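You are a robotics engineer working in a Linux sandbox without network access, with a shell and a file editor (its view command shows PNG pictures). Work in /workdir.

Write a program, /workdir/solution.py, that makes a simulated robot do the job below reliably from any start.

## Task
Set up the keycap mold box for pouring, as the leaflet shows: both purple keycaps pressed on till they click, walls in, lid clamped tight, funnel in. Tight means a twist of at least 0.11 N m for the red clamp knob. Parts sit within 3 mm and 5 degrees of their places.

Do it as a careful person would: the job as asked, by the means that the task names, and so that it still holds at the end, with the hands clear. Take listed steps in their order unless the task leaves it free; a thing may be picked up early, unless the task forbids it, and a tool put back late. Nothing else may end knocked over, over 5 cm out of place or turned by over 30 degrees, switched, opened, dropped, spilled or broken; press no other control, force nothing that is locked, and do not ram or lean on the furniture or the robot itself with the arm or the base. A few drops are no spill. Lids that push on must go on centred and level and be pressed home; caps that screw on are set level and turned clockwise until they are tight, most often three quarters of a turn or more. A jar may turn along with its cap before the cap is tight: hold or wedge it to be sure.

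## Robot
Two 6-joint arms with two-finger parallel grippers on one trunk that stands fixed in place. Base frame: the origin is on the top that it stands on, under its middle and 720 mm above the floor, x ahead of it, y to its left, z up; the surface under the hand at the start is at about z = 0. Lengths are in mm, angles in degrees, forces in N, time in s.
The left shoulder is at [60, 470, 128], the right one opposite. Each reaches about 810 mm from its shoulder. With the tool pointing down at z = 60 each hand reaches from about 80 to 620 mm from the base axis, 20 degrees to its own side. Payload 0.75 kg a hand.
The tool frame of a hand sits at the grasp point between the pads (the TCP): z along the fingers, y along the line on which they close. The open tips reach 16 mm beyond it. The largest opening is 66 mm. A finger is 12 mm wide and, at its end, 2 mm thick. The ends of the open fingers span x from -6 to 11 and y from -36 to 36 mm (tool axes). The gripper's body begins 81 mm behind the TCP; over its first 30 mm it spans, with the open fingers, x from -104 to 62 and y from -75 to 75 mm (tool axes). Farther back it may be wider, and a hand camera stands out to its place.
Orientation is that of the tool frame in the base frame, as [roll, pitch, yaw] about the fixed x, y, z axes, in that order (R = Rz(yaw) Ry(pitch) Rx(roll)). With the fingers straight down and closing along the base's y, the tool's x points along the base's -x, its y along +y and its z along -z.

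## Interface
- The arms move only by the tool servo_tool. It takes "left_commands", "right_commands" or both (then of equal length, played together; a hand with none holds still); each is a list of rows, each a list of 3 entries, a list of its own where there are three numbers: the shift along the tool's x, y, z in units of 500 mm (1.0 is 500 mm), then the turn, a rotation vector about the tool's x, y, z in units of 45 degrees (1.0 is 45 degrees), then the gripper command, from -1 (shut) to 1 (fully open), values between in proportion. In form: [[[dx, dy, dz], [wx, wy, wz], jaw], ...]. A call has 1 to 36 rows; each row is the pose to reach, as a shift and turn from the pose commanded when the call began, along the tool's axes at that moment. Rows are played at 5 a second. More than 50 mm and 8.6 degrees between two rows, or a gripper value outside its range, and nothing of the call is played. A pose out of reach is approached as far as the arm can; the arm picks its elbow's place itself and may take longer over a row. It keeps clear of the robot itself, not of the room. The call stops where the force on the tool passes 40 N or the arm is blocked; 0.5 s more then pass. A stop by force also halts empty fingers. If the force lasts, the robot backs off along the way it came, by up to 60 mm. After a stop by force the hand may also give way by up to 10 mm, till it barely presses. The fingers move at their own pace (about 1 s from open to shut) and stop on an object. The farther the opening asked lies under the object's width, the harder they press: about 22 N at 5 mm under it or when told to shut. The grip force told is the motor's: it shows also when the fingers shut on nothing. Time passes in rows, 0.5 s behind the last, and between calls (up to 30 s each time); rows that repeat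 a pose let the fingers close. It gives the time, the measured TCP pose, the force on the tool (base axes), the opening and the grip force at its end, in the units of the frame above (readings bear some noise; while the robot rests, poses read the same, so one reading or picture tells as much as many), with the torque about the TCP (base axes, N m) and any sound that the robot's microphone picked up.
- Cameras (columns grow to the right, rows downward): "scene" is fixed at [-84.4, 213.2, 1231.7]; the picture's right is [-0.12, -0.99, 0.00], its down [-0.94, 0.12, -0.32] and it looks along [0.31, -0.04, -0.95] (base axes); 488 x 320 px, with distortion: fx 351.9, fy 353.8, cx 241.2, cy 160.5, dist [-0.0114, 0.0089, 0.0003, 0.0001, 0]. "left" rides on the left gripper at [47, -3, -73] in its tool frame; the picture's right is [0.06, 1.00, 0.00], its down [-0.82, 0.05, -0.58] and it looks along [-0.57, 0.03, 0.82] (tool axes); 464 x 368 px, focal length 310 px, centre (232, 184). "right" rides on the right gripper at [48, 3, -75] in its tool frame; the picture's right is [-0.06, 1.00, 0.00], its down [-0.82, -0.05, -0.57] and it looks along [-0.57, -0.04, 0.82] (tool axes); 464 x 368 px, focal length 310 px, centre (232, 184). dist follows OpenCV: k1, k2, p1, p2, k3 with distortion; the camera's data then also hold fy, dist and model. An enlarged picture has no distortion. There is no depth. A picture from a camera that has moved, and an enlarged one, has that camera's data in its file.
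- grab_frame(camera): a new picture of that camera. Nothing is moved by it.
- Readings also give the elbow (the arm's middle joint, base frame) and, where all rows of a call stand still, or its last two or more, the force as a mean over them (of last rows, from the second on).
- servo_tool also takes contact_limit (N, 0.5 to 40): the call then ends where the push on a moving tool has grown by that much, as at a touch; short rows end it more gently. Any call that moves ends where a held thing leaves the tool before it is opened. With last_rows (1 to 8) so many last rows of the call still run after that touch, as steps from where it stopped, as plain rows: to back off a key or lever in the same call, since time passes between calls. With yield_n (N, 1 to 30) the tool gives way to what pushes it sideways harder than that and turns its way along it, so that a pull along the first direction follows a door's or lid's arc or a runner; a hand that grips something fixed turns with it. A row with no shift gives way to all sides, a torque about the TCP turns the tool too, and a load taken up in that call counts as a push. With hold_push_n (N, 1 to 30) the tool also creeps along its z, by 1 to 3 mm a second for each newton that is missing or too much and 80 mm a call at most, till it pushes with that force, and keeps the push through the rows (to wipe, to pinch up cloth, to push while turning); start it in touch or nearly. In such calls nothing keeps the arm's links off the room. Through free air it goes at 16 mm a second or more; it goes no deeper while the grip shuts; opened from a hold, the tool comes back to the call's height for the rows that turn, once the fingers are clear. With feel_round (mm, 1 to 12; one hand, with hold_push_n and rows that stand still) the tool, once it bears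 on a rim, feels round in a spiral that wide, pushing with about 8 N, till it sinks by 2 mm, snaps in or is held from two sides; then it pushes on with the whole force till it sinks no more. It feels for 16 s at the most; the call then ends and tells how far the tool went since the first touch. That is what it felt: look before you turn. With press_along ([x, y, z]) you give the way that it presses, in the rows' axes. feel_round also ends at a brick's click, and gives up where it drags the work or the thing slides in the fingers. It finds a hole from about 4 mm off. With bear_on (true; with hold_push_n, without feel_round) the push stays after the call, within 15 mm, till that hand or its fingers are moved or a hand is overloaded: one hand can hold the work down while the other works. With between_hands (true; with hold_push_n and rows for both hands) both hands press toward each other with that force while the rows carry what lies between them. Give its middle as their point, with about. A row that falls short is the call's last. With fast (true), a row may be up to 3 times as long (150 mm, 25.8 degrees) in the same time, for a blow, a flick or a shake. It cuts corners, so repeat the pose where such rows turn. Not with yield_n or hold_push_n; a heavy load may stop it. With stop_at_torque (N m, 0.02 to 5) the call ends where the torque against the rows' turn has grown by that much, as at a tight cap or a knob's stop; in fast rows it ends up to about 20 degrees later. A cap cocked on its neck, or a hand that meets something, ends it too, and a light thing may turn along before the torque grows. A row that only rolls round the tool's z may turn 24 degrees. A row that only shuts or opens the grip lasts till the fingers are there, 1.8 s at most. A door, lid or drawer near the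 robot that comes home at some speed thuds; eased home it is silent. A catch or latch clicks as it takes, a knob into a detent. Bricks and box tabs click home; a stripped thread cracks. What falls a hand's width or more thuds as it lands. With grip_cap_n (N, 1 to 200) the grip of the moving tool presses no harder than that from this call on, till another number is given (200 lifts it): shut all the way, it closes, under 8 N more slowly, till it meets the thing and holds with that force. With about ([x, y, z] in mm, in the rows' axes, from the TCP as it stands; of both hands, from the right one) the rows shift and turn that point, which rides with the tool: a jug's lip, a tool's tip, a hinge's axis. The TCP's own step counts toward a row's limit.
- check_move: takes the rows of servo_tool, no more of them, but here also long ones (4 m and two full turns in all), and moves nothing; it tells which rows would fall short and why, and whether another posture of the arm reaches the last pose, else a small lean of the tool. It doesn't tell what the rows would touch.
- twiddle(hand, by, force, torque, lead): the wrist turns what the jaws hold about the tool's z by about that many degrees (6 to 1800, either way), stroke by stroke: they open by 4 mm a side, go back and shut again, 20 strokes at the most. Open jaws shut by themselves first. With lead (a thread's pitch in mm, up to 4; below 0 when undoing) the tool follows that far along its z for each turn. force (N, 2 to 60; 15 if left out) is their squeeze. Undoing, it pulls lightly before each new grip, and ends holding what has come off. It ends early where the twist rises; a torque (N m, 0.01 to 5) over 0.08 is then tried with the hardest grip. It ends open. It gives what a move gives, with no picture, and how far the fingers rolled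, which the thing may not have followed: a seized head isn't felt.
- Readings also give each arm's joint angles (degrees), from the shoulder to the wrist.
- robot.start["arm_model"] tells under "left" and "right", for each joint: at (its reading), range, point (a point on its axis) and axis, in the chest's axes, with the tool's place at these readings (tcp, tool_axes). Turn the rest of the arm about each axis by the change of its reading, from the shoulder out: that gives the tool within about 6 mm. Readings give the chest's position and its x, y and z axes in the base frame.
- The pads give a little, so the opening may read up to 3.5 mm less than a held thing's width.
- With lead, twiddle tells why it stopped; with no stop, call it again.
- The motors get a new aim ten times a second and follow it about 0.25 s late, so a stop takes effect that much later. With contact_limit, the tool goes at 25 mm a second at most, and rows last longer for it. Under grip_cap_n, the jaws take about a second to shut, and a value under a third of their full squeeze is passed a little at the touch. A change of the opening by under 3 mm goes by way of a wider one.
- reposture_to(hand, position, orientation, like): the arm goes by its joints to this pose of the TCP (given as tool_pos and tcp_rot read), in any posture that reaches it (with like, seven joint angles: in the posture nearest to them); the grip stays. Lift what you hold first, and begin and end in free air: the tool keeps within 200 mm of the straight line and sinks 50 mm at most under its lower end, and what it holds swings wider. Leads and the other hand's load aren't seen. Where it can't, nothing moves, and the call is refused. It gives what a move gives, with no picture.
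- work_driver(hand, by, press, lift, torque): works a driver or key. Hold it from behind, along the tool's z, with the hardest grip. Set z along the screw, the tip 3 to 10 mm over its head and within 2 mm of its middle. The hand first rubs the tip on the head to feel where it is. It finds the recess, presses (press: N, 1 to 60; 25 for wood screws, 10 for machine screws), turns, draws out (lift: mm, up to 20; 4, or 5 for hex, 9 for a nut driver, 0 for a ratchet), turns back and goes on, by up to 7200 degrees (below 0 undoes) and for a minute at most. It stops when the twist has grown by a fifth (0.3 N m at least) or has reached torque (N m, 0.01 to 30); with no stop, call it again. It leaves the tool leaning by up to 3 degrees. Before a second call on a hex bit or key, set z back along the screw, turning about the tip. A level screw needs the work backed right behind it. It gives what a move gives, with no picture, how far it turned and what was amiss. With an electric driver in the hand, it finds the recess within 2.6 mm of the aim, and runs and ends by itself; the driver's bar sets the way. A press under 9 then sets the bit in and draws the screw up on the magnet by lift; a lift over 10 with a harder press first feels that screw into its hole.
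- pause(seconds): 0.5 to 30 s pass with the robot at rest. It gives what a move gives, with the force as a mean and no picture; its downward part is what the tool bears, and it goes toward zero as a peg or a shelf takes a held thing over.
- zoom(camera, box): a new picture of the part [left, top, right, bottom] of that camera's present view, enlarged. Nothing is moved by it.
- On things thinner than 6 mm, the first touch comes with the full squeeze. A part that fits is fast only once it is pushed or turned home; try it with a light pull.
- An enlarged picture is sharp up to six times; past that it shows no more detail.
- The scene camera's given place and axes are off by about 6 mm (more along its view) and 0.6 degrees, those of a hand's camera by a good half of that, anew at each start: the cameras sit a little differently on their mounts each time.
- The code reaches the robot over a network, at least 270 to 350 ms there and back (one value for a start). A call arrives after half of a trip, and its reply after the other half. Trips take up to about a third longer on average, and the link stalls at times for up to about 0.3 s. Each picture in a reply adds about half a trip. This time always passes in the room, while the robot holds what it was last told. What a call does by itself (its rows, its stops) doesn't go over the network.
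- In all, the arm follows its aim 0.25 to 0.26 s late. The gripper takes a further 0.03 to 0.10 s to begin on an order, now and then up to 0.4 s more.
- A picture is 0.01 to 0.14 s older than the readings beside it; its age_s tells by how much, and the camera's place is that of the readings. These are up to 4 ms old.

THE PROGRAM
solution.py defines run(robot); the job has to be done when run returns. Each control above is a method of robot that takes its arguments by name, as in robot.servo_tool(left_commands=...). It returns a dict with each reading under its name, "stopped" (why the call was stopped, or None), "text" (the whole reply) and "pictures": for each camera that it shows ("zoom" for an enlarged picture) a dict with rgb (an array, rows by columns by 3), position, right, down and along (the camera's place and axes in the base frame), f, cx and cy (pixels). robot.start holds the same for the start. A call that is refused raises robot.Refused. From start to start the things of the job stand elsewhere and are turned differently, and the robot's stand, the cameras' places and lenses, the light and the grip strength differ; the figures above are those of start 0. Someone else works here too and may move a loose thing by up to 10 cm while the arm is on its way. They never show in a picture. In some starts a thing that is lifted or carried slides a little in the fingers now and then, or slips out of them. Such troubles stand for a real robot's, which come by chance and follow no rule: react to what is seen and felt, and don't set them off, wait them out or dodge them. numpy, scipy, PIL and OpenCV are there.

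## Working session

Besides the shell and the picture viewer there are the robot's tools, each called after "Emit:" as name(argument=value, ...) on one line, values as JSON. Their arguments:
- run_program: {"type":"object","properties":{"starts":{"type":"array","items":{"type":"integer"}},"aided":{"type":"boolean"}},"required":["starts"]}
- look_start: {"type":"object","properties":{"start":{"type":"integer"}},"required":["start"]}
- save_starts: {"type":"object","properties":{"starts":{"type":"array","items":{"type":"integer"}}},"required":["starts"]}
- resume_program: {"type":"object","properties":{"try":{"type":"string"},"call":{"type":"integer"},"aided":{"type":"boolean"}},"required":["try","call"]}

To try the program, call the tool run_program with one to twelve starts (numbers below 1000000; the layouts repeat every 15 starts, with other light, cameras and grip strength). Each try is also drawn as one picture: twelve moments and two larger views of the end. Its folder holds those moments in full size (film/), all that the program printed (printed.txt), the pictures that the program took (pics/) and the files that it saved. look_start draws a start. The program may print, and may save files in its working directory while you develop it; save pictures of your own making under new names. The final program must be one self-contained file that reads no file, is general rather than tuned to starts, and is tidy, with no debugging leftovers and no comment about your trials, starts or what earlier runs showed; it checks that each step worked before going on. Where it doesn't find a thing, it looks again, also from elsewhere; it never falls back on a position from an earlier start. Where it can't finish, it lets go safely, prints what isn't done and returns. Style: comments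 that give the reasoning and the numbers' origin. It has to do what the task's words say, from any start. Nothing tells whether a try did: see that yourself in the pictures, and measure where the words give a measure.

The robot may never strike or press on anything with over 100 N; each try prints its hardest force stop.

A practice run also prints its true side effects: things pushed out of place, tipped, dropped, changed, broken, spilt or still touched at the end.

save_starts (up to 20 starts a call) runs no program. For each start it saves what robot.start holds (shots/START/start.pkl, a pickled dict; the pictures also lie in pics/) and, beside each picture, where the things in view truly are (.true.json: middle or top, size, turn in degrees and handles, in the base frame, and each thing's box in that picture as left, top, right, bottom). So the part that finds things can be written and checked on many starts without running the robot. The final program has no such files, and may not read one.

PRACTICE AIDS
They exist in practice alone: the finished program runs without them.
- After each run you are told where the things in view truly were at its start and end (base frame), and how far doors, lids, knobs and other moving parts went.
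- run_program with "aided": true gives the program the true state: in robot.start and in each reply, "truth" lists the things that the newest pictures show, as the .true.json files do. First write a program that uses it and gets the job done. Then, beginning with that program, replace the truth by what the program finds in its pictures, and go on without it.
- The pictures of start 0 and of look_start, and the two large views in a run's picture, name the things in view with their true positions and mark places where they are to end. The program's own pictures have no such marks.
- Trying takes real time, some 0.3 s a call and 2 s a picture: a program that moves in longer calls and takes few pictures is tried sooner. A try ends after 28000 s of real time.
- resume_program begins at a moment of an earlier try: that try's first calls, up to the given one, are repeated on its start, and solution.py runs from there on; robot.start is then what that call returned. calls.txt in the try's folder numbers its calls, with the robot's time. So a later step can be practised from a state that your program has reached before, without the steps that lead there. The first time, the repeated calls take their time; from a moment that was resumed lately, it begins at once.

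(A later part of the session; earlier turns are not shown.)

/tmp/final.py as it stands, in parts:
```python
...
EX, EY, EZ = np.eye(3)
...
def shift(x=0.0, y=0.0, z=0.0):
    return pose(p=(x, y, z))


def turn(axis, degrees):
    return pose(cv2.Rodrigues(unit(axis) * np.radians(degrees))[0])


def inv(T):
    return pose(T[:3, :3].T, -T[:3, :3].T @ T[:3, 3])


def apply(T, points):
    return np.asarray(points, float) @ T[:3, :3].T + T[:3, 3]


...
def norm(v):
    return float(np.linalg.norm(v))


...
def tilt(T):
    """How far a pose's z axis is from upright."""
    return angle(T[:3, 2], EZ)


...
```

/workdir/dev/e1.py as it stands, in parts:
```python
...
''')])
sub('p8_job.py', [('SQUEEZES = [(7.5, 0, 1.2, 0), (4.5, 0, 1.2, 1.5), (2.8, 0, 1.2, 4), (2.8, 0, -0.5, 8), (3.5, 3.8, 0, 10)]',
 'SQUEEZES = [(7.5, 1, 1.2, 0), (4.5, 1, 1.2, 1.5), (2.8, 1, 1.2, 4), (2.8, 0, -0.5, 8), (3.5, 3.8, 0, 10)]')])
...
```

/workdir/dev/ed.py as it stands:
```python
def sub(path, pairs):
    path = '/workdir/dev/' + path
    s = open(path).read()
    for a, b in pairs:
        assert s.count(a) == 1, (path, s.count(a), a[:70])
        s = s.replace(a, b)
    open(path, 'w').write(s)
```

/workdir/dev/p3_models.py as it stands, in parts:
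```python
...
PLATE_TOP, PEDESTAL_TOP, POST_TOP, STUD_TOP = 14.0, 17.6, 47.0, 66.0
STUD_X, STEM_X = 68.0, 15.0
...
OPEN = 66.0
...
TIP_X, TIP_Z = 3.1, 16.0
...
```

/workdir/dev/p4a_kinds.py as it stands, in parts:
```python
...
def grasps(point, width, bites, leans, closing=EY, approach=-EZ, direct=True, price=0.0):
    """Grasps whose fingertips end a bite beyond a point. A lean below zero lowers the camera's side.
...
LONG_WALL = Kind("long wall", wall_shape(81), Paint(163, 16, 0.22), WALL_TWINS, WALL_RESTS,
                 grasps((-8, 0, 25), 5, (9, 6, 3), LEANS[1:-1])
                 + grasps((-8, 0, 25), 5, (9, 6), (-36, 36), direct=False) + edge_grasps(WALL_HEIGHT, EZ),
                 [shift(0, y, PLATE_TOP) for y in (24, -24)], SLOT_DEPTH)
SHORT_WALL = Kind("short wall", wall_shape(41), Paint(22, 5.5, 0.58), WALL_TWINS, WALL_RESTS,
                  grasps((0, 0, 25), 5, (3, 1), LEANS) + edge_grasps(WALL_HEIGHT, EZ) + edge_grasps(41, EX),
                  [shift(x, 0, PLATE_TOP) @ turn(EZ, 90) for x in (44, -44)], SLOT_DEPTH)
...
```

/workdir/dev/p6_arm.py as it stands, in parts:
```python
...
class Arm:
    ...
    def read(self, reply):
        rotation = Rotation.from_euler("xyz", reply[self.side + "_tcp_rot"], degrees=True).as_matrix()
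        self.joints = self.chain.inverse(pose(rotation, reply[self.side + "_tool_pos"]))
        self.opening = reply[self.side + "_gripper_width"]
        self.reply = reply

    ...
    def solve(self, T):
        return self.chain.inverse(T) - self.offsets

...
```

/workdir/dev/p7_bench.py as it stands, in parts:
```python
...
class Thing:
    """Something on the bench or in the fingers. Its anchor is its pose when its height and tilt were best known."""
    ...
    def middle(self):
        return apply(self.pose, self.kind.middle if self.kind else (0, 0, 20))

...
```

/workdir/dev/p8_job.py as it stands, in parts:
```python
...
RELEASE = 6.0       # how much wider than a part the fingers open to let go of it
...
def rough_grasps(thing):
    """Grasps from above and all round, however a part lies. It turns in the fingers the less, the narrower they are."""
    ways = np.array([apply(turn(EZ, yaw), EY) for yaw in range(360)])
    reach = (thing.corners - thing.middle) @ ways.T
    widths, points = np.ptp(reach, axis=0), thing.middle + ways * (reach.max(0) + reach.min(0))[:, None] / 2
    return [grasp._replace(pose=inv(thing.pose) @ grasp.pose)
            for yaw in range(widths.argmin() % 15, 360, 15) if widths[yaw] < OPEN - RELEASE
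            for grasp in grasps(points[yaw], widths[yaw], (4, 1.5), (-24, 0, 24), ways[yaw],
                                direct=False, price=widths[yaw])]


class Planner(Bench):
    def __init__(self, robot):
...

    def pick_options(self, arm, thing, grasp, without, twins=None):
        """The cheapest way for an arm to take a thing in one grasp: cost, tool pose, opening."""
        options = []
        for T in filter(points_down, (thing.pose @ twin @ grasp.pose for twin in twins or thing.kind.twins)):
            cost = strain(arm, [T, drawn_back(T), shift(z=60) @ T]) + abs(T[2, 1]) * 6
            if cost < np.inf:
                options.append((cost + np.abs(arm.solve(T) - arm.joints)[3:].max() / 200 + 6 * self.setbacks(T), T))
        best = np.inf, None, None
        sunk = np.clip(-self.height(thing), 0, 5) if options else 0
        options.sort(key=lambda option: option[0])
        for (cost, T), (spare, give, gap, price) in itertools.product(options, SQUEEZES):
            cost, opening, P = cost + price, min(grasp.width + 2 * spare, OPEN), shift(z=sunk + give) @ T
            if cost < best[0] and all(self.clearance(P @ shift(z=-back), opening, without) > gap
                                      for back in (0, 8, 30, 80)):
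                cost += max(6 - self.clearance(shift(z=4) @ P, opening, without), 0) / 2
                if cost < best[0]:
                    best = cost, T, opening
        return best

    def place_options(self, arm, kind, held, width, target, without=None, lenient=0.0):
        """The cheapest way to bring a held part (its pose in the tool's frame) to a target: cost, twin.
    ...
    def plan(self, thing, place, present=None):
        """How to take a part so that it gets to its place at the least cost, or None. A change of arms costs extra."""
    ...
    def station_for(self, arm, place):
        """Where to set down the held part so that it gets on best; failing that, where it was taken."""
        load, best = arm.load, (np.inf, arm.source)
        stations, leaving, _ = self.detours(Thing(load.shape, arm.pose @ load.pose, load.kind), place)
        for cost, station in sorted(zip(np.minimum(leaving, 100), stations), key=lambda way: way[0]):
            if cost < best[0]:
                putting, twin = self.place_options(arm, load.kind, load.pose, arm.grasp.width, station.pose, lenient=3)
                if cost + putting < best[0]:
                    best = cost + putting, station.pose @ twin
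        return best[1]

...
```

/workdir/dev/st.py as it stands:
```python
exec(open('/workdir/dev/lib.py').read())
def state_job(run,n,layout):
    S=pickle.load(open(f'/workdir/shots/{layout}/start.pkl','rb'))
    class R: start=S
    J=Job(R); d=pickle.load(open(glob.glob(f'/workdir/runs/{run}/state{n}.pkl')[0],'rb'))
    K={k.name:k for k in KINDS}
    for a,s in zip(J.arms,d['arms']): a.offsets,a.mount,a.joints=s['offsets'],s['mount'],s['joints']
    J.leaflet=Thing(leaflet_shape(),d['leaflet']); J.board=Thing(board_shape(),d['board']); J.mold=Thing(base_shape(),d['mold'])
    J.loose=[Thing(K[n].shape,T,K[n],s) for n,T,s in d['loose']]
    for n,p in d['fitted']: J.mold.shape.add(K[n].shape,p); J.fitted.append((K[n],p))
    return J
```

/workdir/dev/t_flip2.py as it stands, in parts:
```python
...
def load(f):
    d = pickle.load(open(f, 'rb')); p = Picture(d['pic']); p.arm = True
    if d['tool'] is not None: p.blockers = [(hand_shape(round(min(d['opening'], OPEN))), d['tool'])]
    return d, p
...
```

View /workdir/pics/sheet.png

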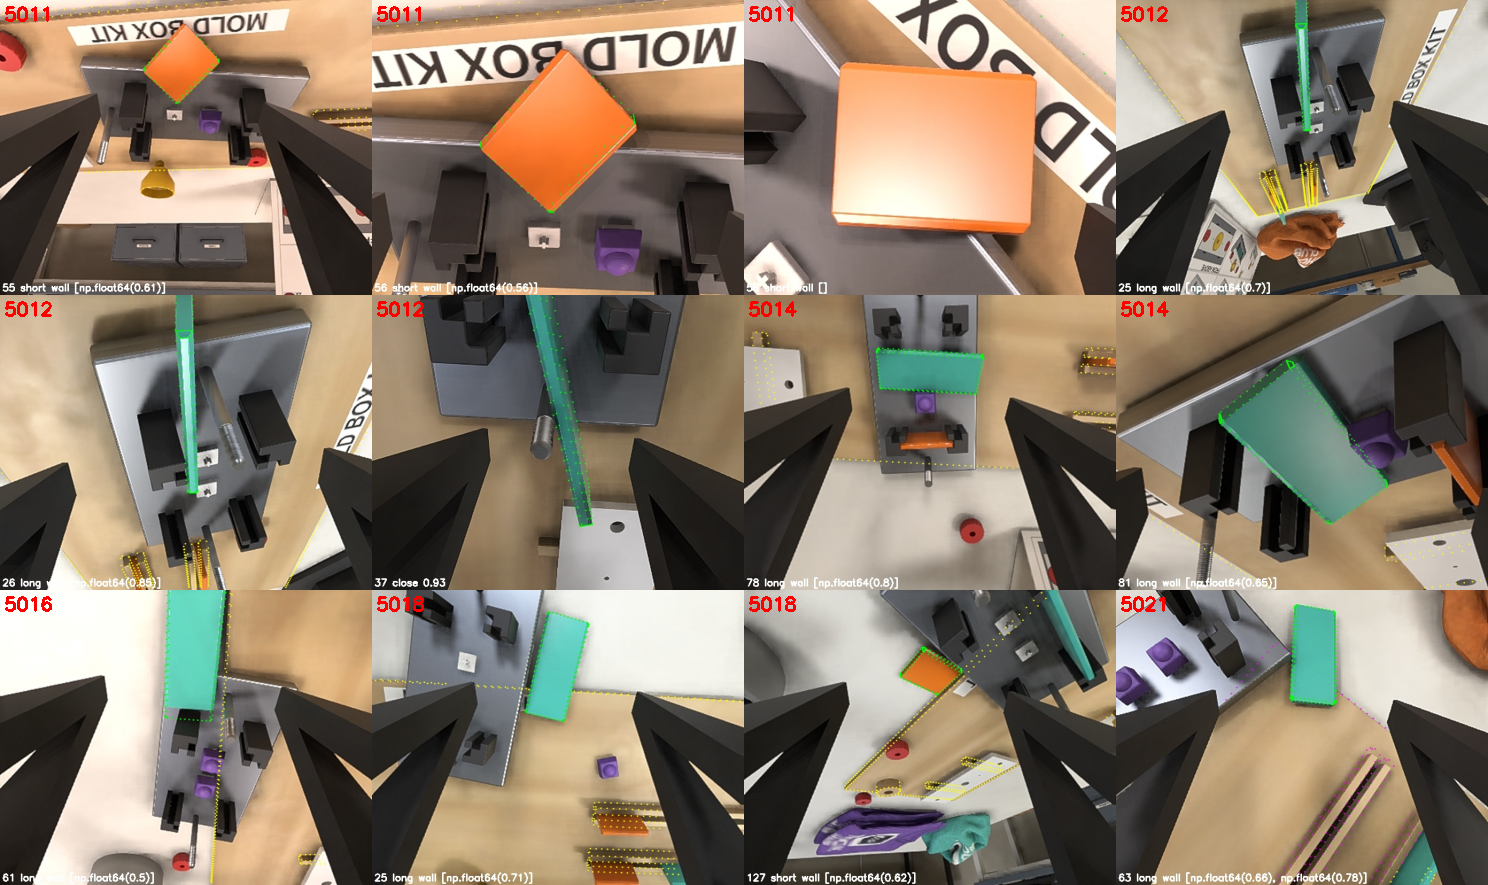

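```bash
cd /workdir/dev; grep -n "def distance" -A14 p2_shape.py; grep -n "def finger_points" -B1 -A12 p3_models.py; python3 - <<'EOF'
from ed import sub
sub('p8_job.py', [('''    ways = np.array([apply(turn(EZ, yaw), EY) for yaw in range(360)])
    reach = (thing.corners - thing.middle) @ ways.T
    widths, points = np.ptp(reach, axis=0), thing.middle + ways * (reach.max(0) + reach.min(0))[:, None] / 2
    return [grasp._replace(pose=inv(thing.pose) @ grasp.pose)
            for yaw in range(widths.argmin() % 15, 360, 15) if widths[yaw] < OPEN - RELEASE
            for grasp in grasps(points[yaw], widths[yaw], (4, 1.5), (-24, 0, 24), ways[yaw],
                                direct=False, price=widths[yaw])]
''', '''    ways = np.array([apply(turn(EZ, yaw), EY) for yaw in range(360)])
    reach = (thing.corners - thing.middle) @ ways.T
    widths, centres = np.ptp(reach, axis=0), (reach.max(0) + reach.min(0)) / 2
    found = []
    for yaw, aside in itertools.product(range(widths.argmin() % 15, 360, 15), (0, 0.2, -0.2, 0.35, -0.35)):
        point = thing.middle + centres[yaw] * ways[yaw] + aside * widths[yaw - 90] * ways[yaw - 90]
        price = widths[yaw] + 16 * abs(aside)       # held off its middle, a part sags
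        found += grasps(point, widths[yaw], (4, 1.5), (-24, 0, 24), ways[yaw], direct=False, price=price)
    return [grasp._replace(pose=inv(thing.pose) @ grasp.pose) for grasp in found if grasp.width < OPEN - RELEASE]
'''),
('''            if cost < np.inf:
                options.append(''', '''            if cost < np.inf and not self.pinches_mold(T, grasp.width):
                options.append('''),
('''    def pick_options(self''', '''    def pinches_mold(self, T, width):
        """Whether fingers that close on a part this wide would take in a stud of the mold as well."""
        studs = [(x, 0, z) for x in (STUD_X, -STUD_X) for z in np.linspace(PLATE_TOP, STUD_TOP, 8)]
        x, y, z = apply(inv(T) @ self.mold.pose, studs).T
        return np.any((np.abs(x - TIP_X) < 10) & (np.abs(y) < width / 2 + 6) & (z < TIP_Z))

    def pick_options(self'''),
('''        for cost, station in sorted(zip(np.minimum(leaving, 100), stations), key=lambda way: way[0]):
            if cost < best[0]:
                putting, twin = self.place_options(arm, load.kind, load.pose, arm.grasp.width, station.pose, lenient=3)
                if cost + putting < best[0]:
                    best = cost + putting, station.pose @ twin
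''', '''        # Where the fingertips reach below the part, it has to be let go a little higher.
        ways = [(min(cost, 100) + 10 * height, shift(z=height) @ station.pose)
                for cost, station in zip(leaving, stations) for height in (0, 5)]
        for cost, T in sorted(ways, key=lambda way: way[0]):
            if cost < best[0]:
                putting, twin = self.place_options(arm, load.kind, load.pose, arm.grasp.width, T, lenient=3)
                if cost + putting < best[0]:
                    best = cost + putting, T @ twin
''')])
EOF
cat > t_rough.py <<'EOF'
import sys
exec(open('/workdir/dev/st.py').read())
def note(*a): pass
for spec in sys.argv[1:]:
    s, n, name, x, y = spec.split(',')
    J = state_job(f'038_start{s}', int(n), int(s) % 15)
    kind = LONG_WALL if name == 'l' else SHORT_WALL
    t = min((t for t in J.loose if t.kind is kind), key=lambda t: norm(t.middle[:2] - (float(x), float(y))))
    t0 = time.time(); pl = J.plan(t, kind.places[0]); t1 = time.time()
    print(spec, t.middle, round(tilt(t.pose)), 'PLAN', None if pl is None else (round(pl.cost, 1), pl.arm.side, round(pl.grasp.width, 1), 'tip in part', apply(pl.grasp.pose, (TIP_X, 0, TIP_Z)), 'lean', round(180 - tilt(pl.pick)), round(pl.opening)), round(t1 - t0))
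    if pl:
        arm = pl.arm; arm.grasp = pl.grasp; arm.source = t.pose; arm.joints = arm.solve(shift(z=70) @ pl.pick); J.loose.remove(t)
        arm.load = Thing(kind.shape, inv(pl.grasp.pose), kind)
        st = J.station_for(arm, kind.places[0]); print('   station', st[:3, 3], st[2, :3], st is arm.source, round(time.time() - t1))
EOF
(OMP_NUM_THREADS=1 python3 t_rough.py 5012,3,l,291,75 5014,4,l,297,122 5016,1,l,98,315 & OMP_NUM_THREADS=1 python3 t_rough.py 5018,2,l,148,211 5018,8,s,142,75 5021,1,l,212,319; wait)
```

```text
102:    def distance(self, points, far=40.0):
103-        """About how far the nearest of the points is from the solids, up to `far`."""
104-        corners = self.corners
105-        points = points[np.all((points > corners.min(0) - far) & (points < corners.max(0) + far), axis=1)]
106-        return min(far, self.gaps(points).min()) if len(points) else far
107-
108-    def outline(self, eye):
109-        """Edge points that face an eye: place, tangent, outward way, tone, whether on the outline,
110-        and whether their face is seen at a grazing angle."""
111-        e = self.edges
112-        view = unit(eye - e[:, :3])
113-        f1, f2 = np.sum(e[:, 6:9] * view, 1), np.sum(e[:, 9:12] * view, 1)
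114-        keep = (np.maximum(f1, f2) > 0.02) & (np.abs(np.sum(e[:, 3:6] * view, 1)) < 0.97)
115-        e, view, rim = e[keep], view[keep], (np.minimum(f1, f2) <= 0.02)[keep]
116-        grazed = np.maximum(f1, f2)[keep] < 0.45
160-@functools.lru_cache(maxsize=None)
161:def finger_points(opening):
162-    """Points along the fingers' edges, closest together at the tips."""
163-    z, *bounds = np.array(FINGER, float)[::-1].T
164-    points = []
165-    for level in [*range(16, -24, -2), *range(-24, -81, -4)]:
166-        x0, x1, inner, outer = (np.interp(level, z, bound) for bound in bounds)
167-        faces = [side * (opening / 2 + beyond) for side in (1, -1) for beyond in (inner, outer)]
168-        points += itertools.product(np.linspace(x0, x1, 5 if level == TIP_Z else 2), faces, [level])
169-    return np.array(points, float)
170-
171-
172-# The gripper's body as the task gives it, continued up to the wrist, and room for the camera.
173-BODY_POINTS = np.array([*itertools.product(np.linspace(-104, 62, 12), np.linspace(-75, 75, 11), [-81]),
5012,3,l,291,75 [292.95  72.75  37.  ] 0 PLAN (np.float64(7.6), 'right', 5, 'tip in part', array([-5.56,  0.  , 19.52]), 'lean', 24, 20) 0
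   station [465.12   4.45   0.  ] [0. 0. 1.] False 5
5014,4,l,297,122 [295.15 121.78  27.78] 116 PLAN (np.float64(47.1), 'left', np.float64(32.3), 'tip in part', array([27.85, -1.19, 17.34]), 'lean', 24, 41) 4
   station [279.84 121.66  35.15] [-0.01  0.9  -0.43] True 0
5016,1,l,98,315 [104.23 310.54  16.52] 83 PLAN (np.float64(37.4), 'left', np.float64(34.3), 'tip in part', array([ 1.16, -3.8 , 16.51]), 'lean', 0, 49) 4
   station [237.1 242.6  14.5] [0. 1. 0.] False 0
5018,2,l,148,211 [139.51 215.81   7.18] 90 PLAN None 6
5018,8,s,142,75 [133.93  77.52   2.71] 90 PLAN (np.float64(64.7), 'right', np.float64(51.0), 'tip in part', array([ 8.61, -1.49,  2.24]), 'lean', 0, 60) 13
   station [ 448.64 -135.63    2.5 ] [-0.  1. -0.] False 0
5021,1,l,212,319 [211.24 318.88   8.27] 95 PLAN (np.float64(47.2), 'left', np.float64(34.3), 'tip in part', array([-28.07,  -5.15,  17.57]), 'lean', 0, 49) 5
   station [260.7   24.44  14.5 ] [0. 1. 0.] False 0
```

```bash
cd /workdir/dev; python3 - <<'EOF'
from ed import sub
sub('p8_job.py', [('''would take in a stud of the mold as well."""''', '''would take in a stud that stands beside it as well."""'''),
('''(np.abs(y) < width / 2 + 6) & (z < TIP_Z))''', '''(np.abs(y) > width / 2) & (np.abs(y) < width / 2 + 8) & (z < TIP_Z))'''),
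('''min(cost, 100) + 10 * height''', '''min(cost, 100) + 7 * height'''), ('for height in (0, 5)]', 'for height in (0, 5, 12)]')])
EOF
python3 final.py; (OMP_NUM_THREADS=1 python3 t_rough.py 5012,3,l,291,75 5012,1,l,291,75 5014,4,l,297,122; cd /tmp/m2; OMP_NUM_THREADS=1 timeout 200 python3 /workdir/dev/mock.py 13 2>&1 | tail -15) & (cd /tmp/m1; OMP_NUM_THREADS=1 timeout 200 python3 /workdir/dev/mock.py 12 long:1 2>&1 | tail -15); wait; awk 'length > 120' /workdir/solution.py
```

```text
unused top set()
unused attrs set()
unused methods set()
UNDEFINED in run {'trouble'}
UNDEFINED in persist {'error'}
2335 lines
5012,3,l,291,75 [292.95  72.75  37.  ] 0 PLAN (np.float64(7.6), 'right', 5, 'tip in part', array([-5.56,  0.  , 19.52]), 'lean', 24, 20) 0
   station [465.12   4.45   0.  ] [0. 0. 1.] False 6
5012,1,l,291,75 [297.47  75.48  37.22] 0 PLAN (np.float64(32.0), 'right', 5, 'tip in part', array([-4.47,  0.  , 20.15]), 'lean', 36, 11) 5
   station [447.32 102.51   0.  ] [0. 0. 1.] False 0
5014,4,l,297,122 [295.15 121.78  27.78] 116 PLAN (np.float64(47.1), 'left', np.float64(32.3), 'tip in part', array([27.85, -1.19, 17.34]), 'lean', 24, 41) 4
   station [120.68 274.34  14.5 ] [-0.  1. -0.] False 0
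The mold box is ready for pouring. Its knobs held 0.30 and 0.30 N m, as read.

time 53
long wall [-0.2 24.1 31. ] short wall [43.9  0.  31. ] long wall [ -0.  -23.8  31. ] short wall [-44.    0.1  31. ] lid [-1.  -0.1 51. ] funnel [-1.5 -0.4 63. ] keycap [15.2 -0.  25.9] knob [-68.    0.   60.9] keycap [-15.   -0.   25.9] knob [68.  -0.  60.9] Trying again, as the left arm was stopped on its way (the held thing left the tool).
The mold box is ready for pouring. Its knobs held 0.30 and 0.30 N m, as read.

time 72
long wall [ -0.2 -23.9  31. ] short wall [43.9  0.1 31. ] long wall [ 0.1 24.  31. ] short wall [-44.1   0.   31. ] lid [-0.2  0.2 51. ] funnel [ 0.8  0.1 63. ] keycap [14.8  0.  25.9] knob [68.   0.  60.9] keycap [-15.2  -0.   25.9] knob [-68.    0.   60.9] 
```

```bash
cd /workdir; wc solution.py; python3 -m py_compile solution.py && echo ok; md5sum solution.py; cp solution.py dev/final_v3.txt; head -60 solution.py
```

```text
  2335  15801 122460 solution.py
ok
2925a190b50cd695284ccaa3718aeaab  solution.py
"""Sets up the keycap mold box for pouring, in the order of its leaflet.

Two keycaps go on their stems till they click, the long and then the short walls into their slots,
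the lid over the studs, the two knobs on the studs till they are tight, and the funnel into the lid.

The parts have about a millimetre of play, but the hands are off from their readings by up to 6 degrees.
So all is measured by fitting the things' shapes to the edges in pictures. First each arm looks at the
mold and the lid from several sides, which gives its joints' offsets. Then each part is seen in one
picture with the mold just before it goes in, so that what is left of the arm's error drops out.

Each step is checked by what is seen, felt or heard, and is tried again if it has failed. A part that
has been moved or dropped is sought anew, and one that lies on its side is set upright in steps.
"""

import collections
import copy
import functools
import itertools

import cv2
import numpy as np
from scipy.optimize import least_squares
from scipy.spatial import ConvexHull
from scipy.spatial.transform import Rotation


# ======================================================================================
# Poses: 4 x 4 matrices, lengths in mm, angles in degrees unless a name says otherwise
# ======================================================================================

EX, EY, EZ = np.eye(3)


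def pose(R=None, p=(0, 0, 0)):
    T = np.eye(4)
    if R is not None:
        T[:3, :3] = R
    T[:3, 3] = p
    return T


def shift(x=0.0, y=0.0, z=0.0):
    return pose(p=(x, y, z))


def turn(axis, degrees):
    return pose(cv2.Rodrigues(unit(axis) * np.radians(degrees))[0])


def inv(T):
    return pose(T[:3, :3].T, -T[:3, :3].T @ T[:3, 3])


def apply(T, points):
    return np.asarray(points, float) @ T[:3, :3].T + T[:3, 3]


def unit(v):
    v = np.asarray(v, float)
    return v / np.maximum(np.linalg.norm(v, axis=-1, keepdims=True), 1e-12)
```

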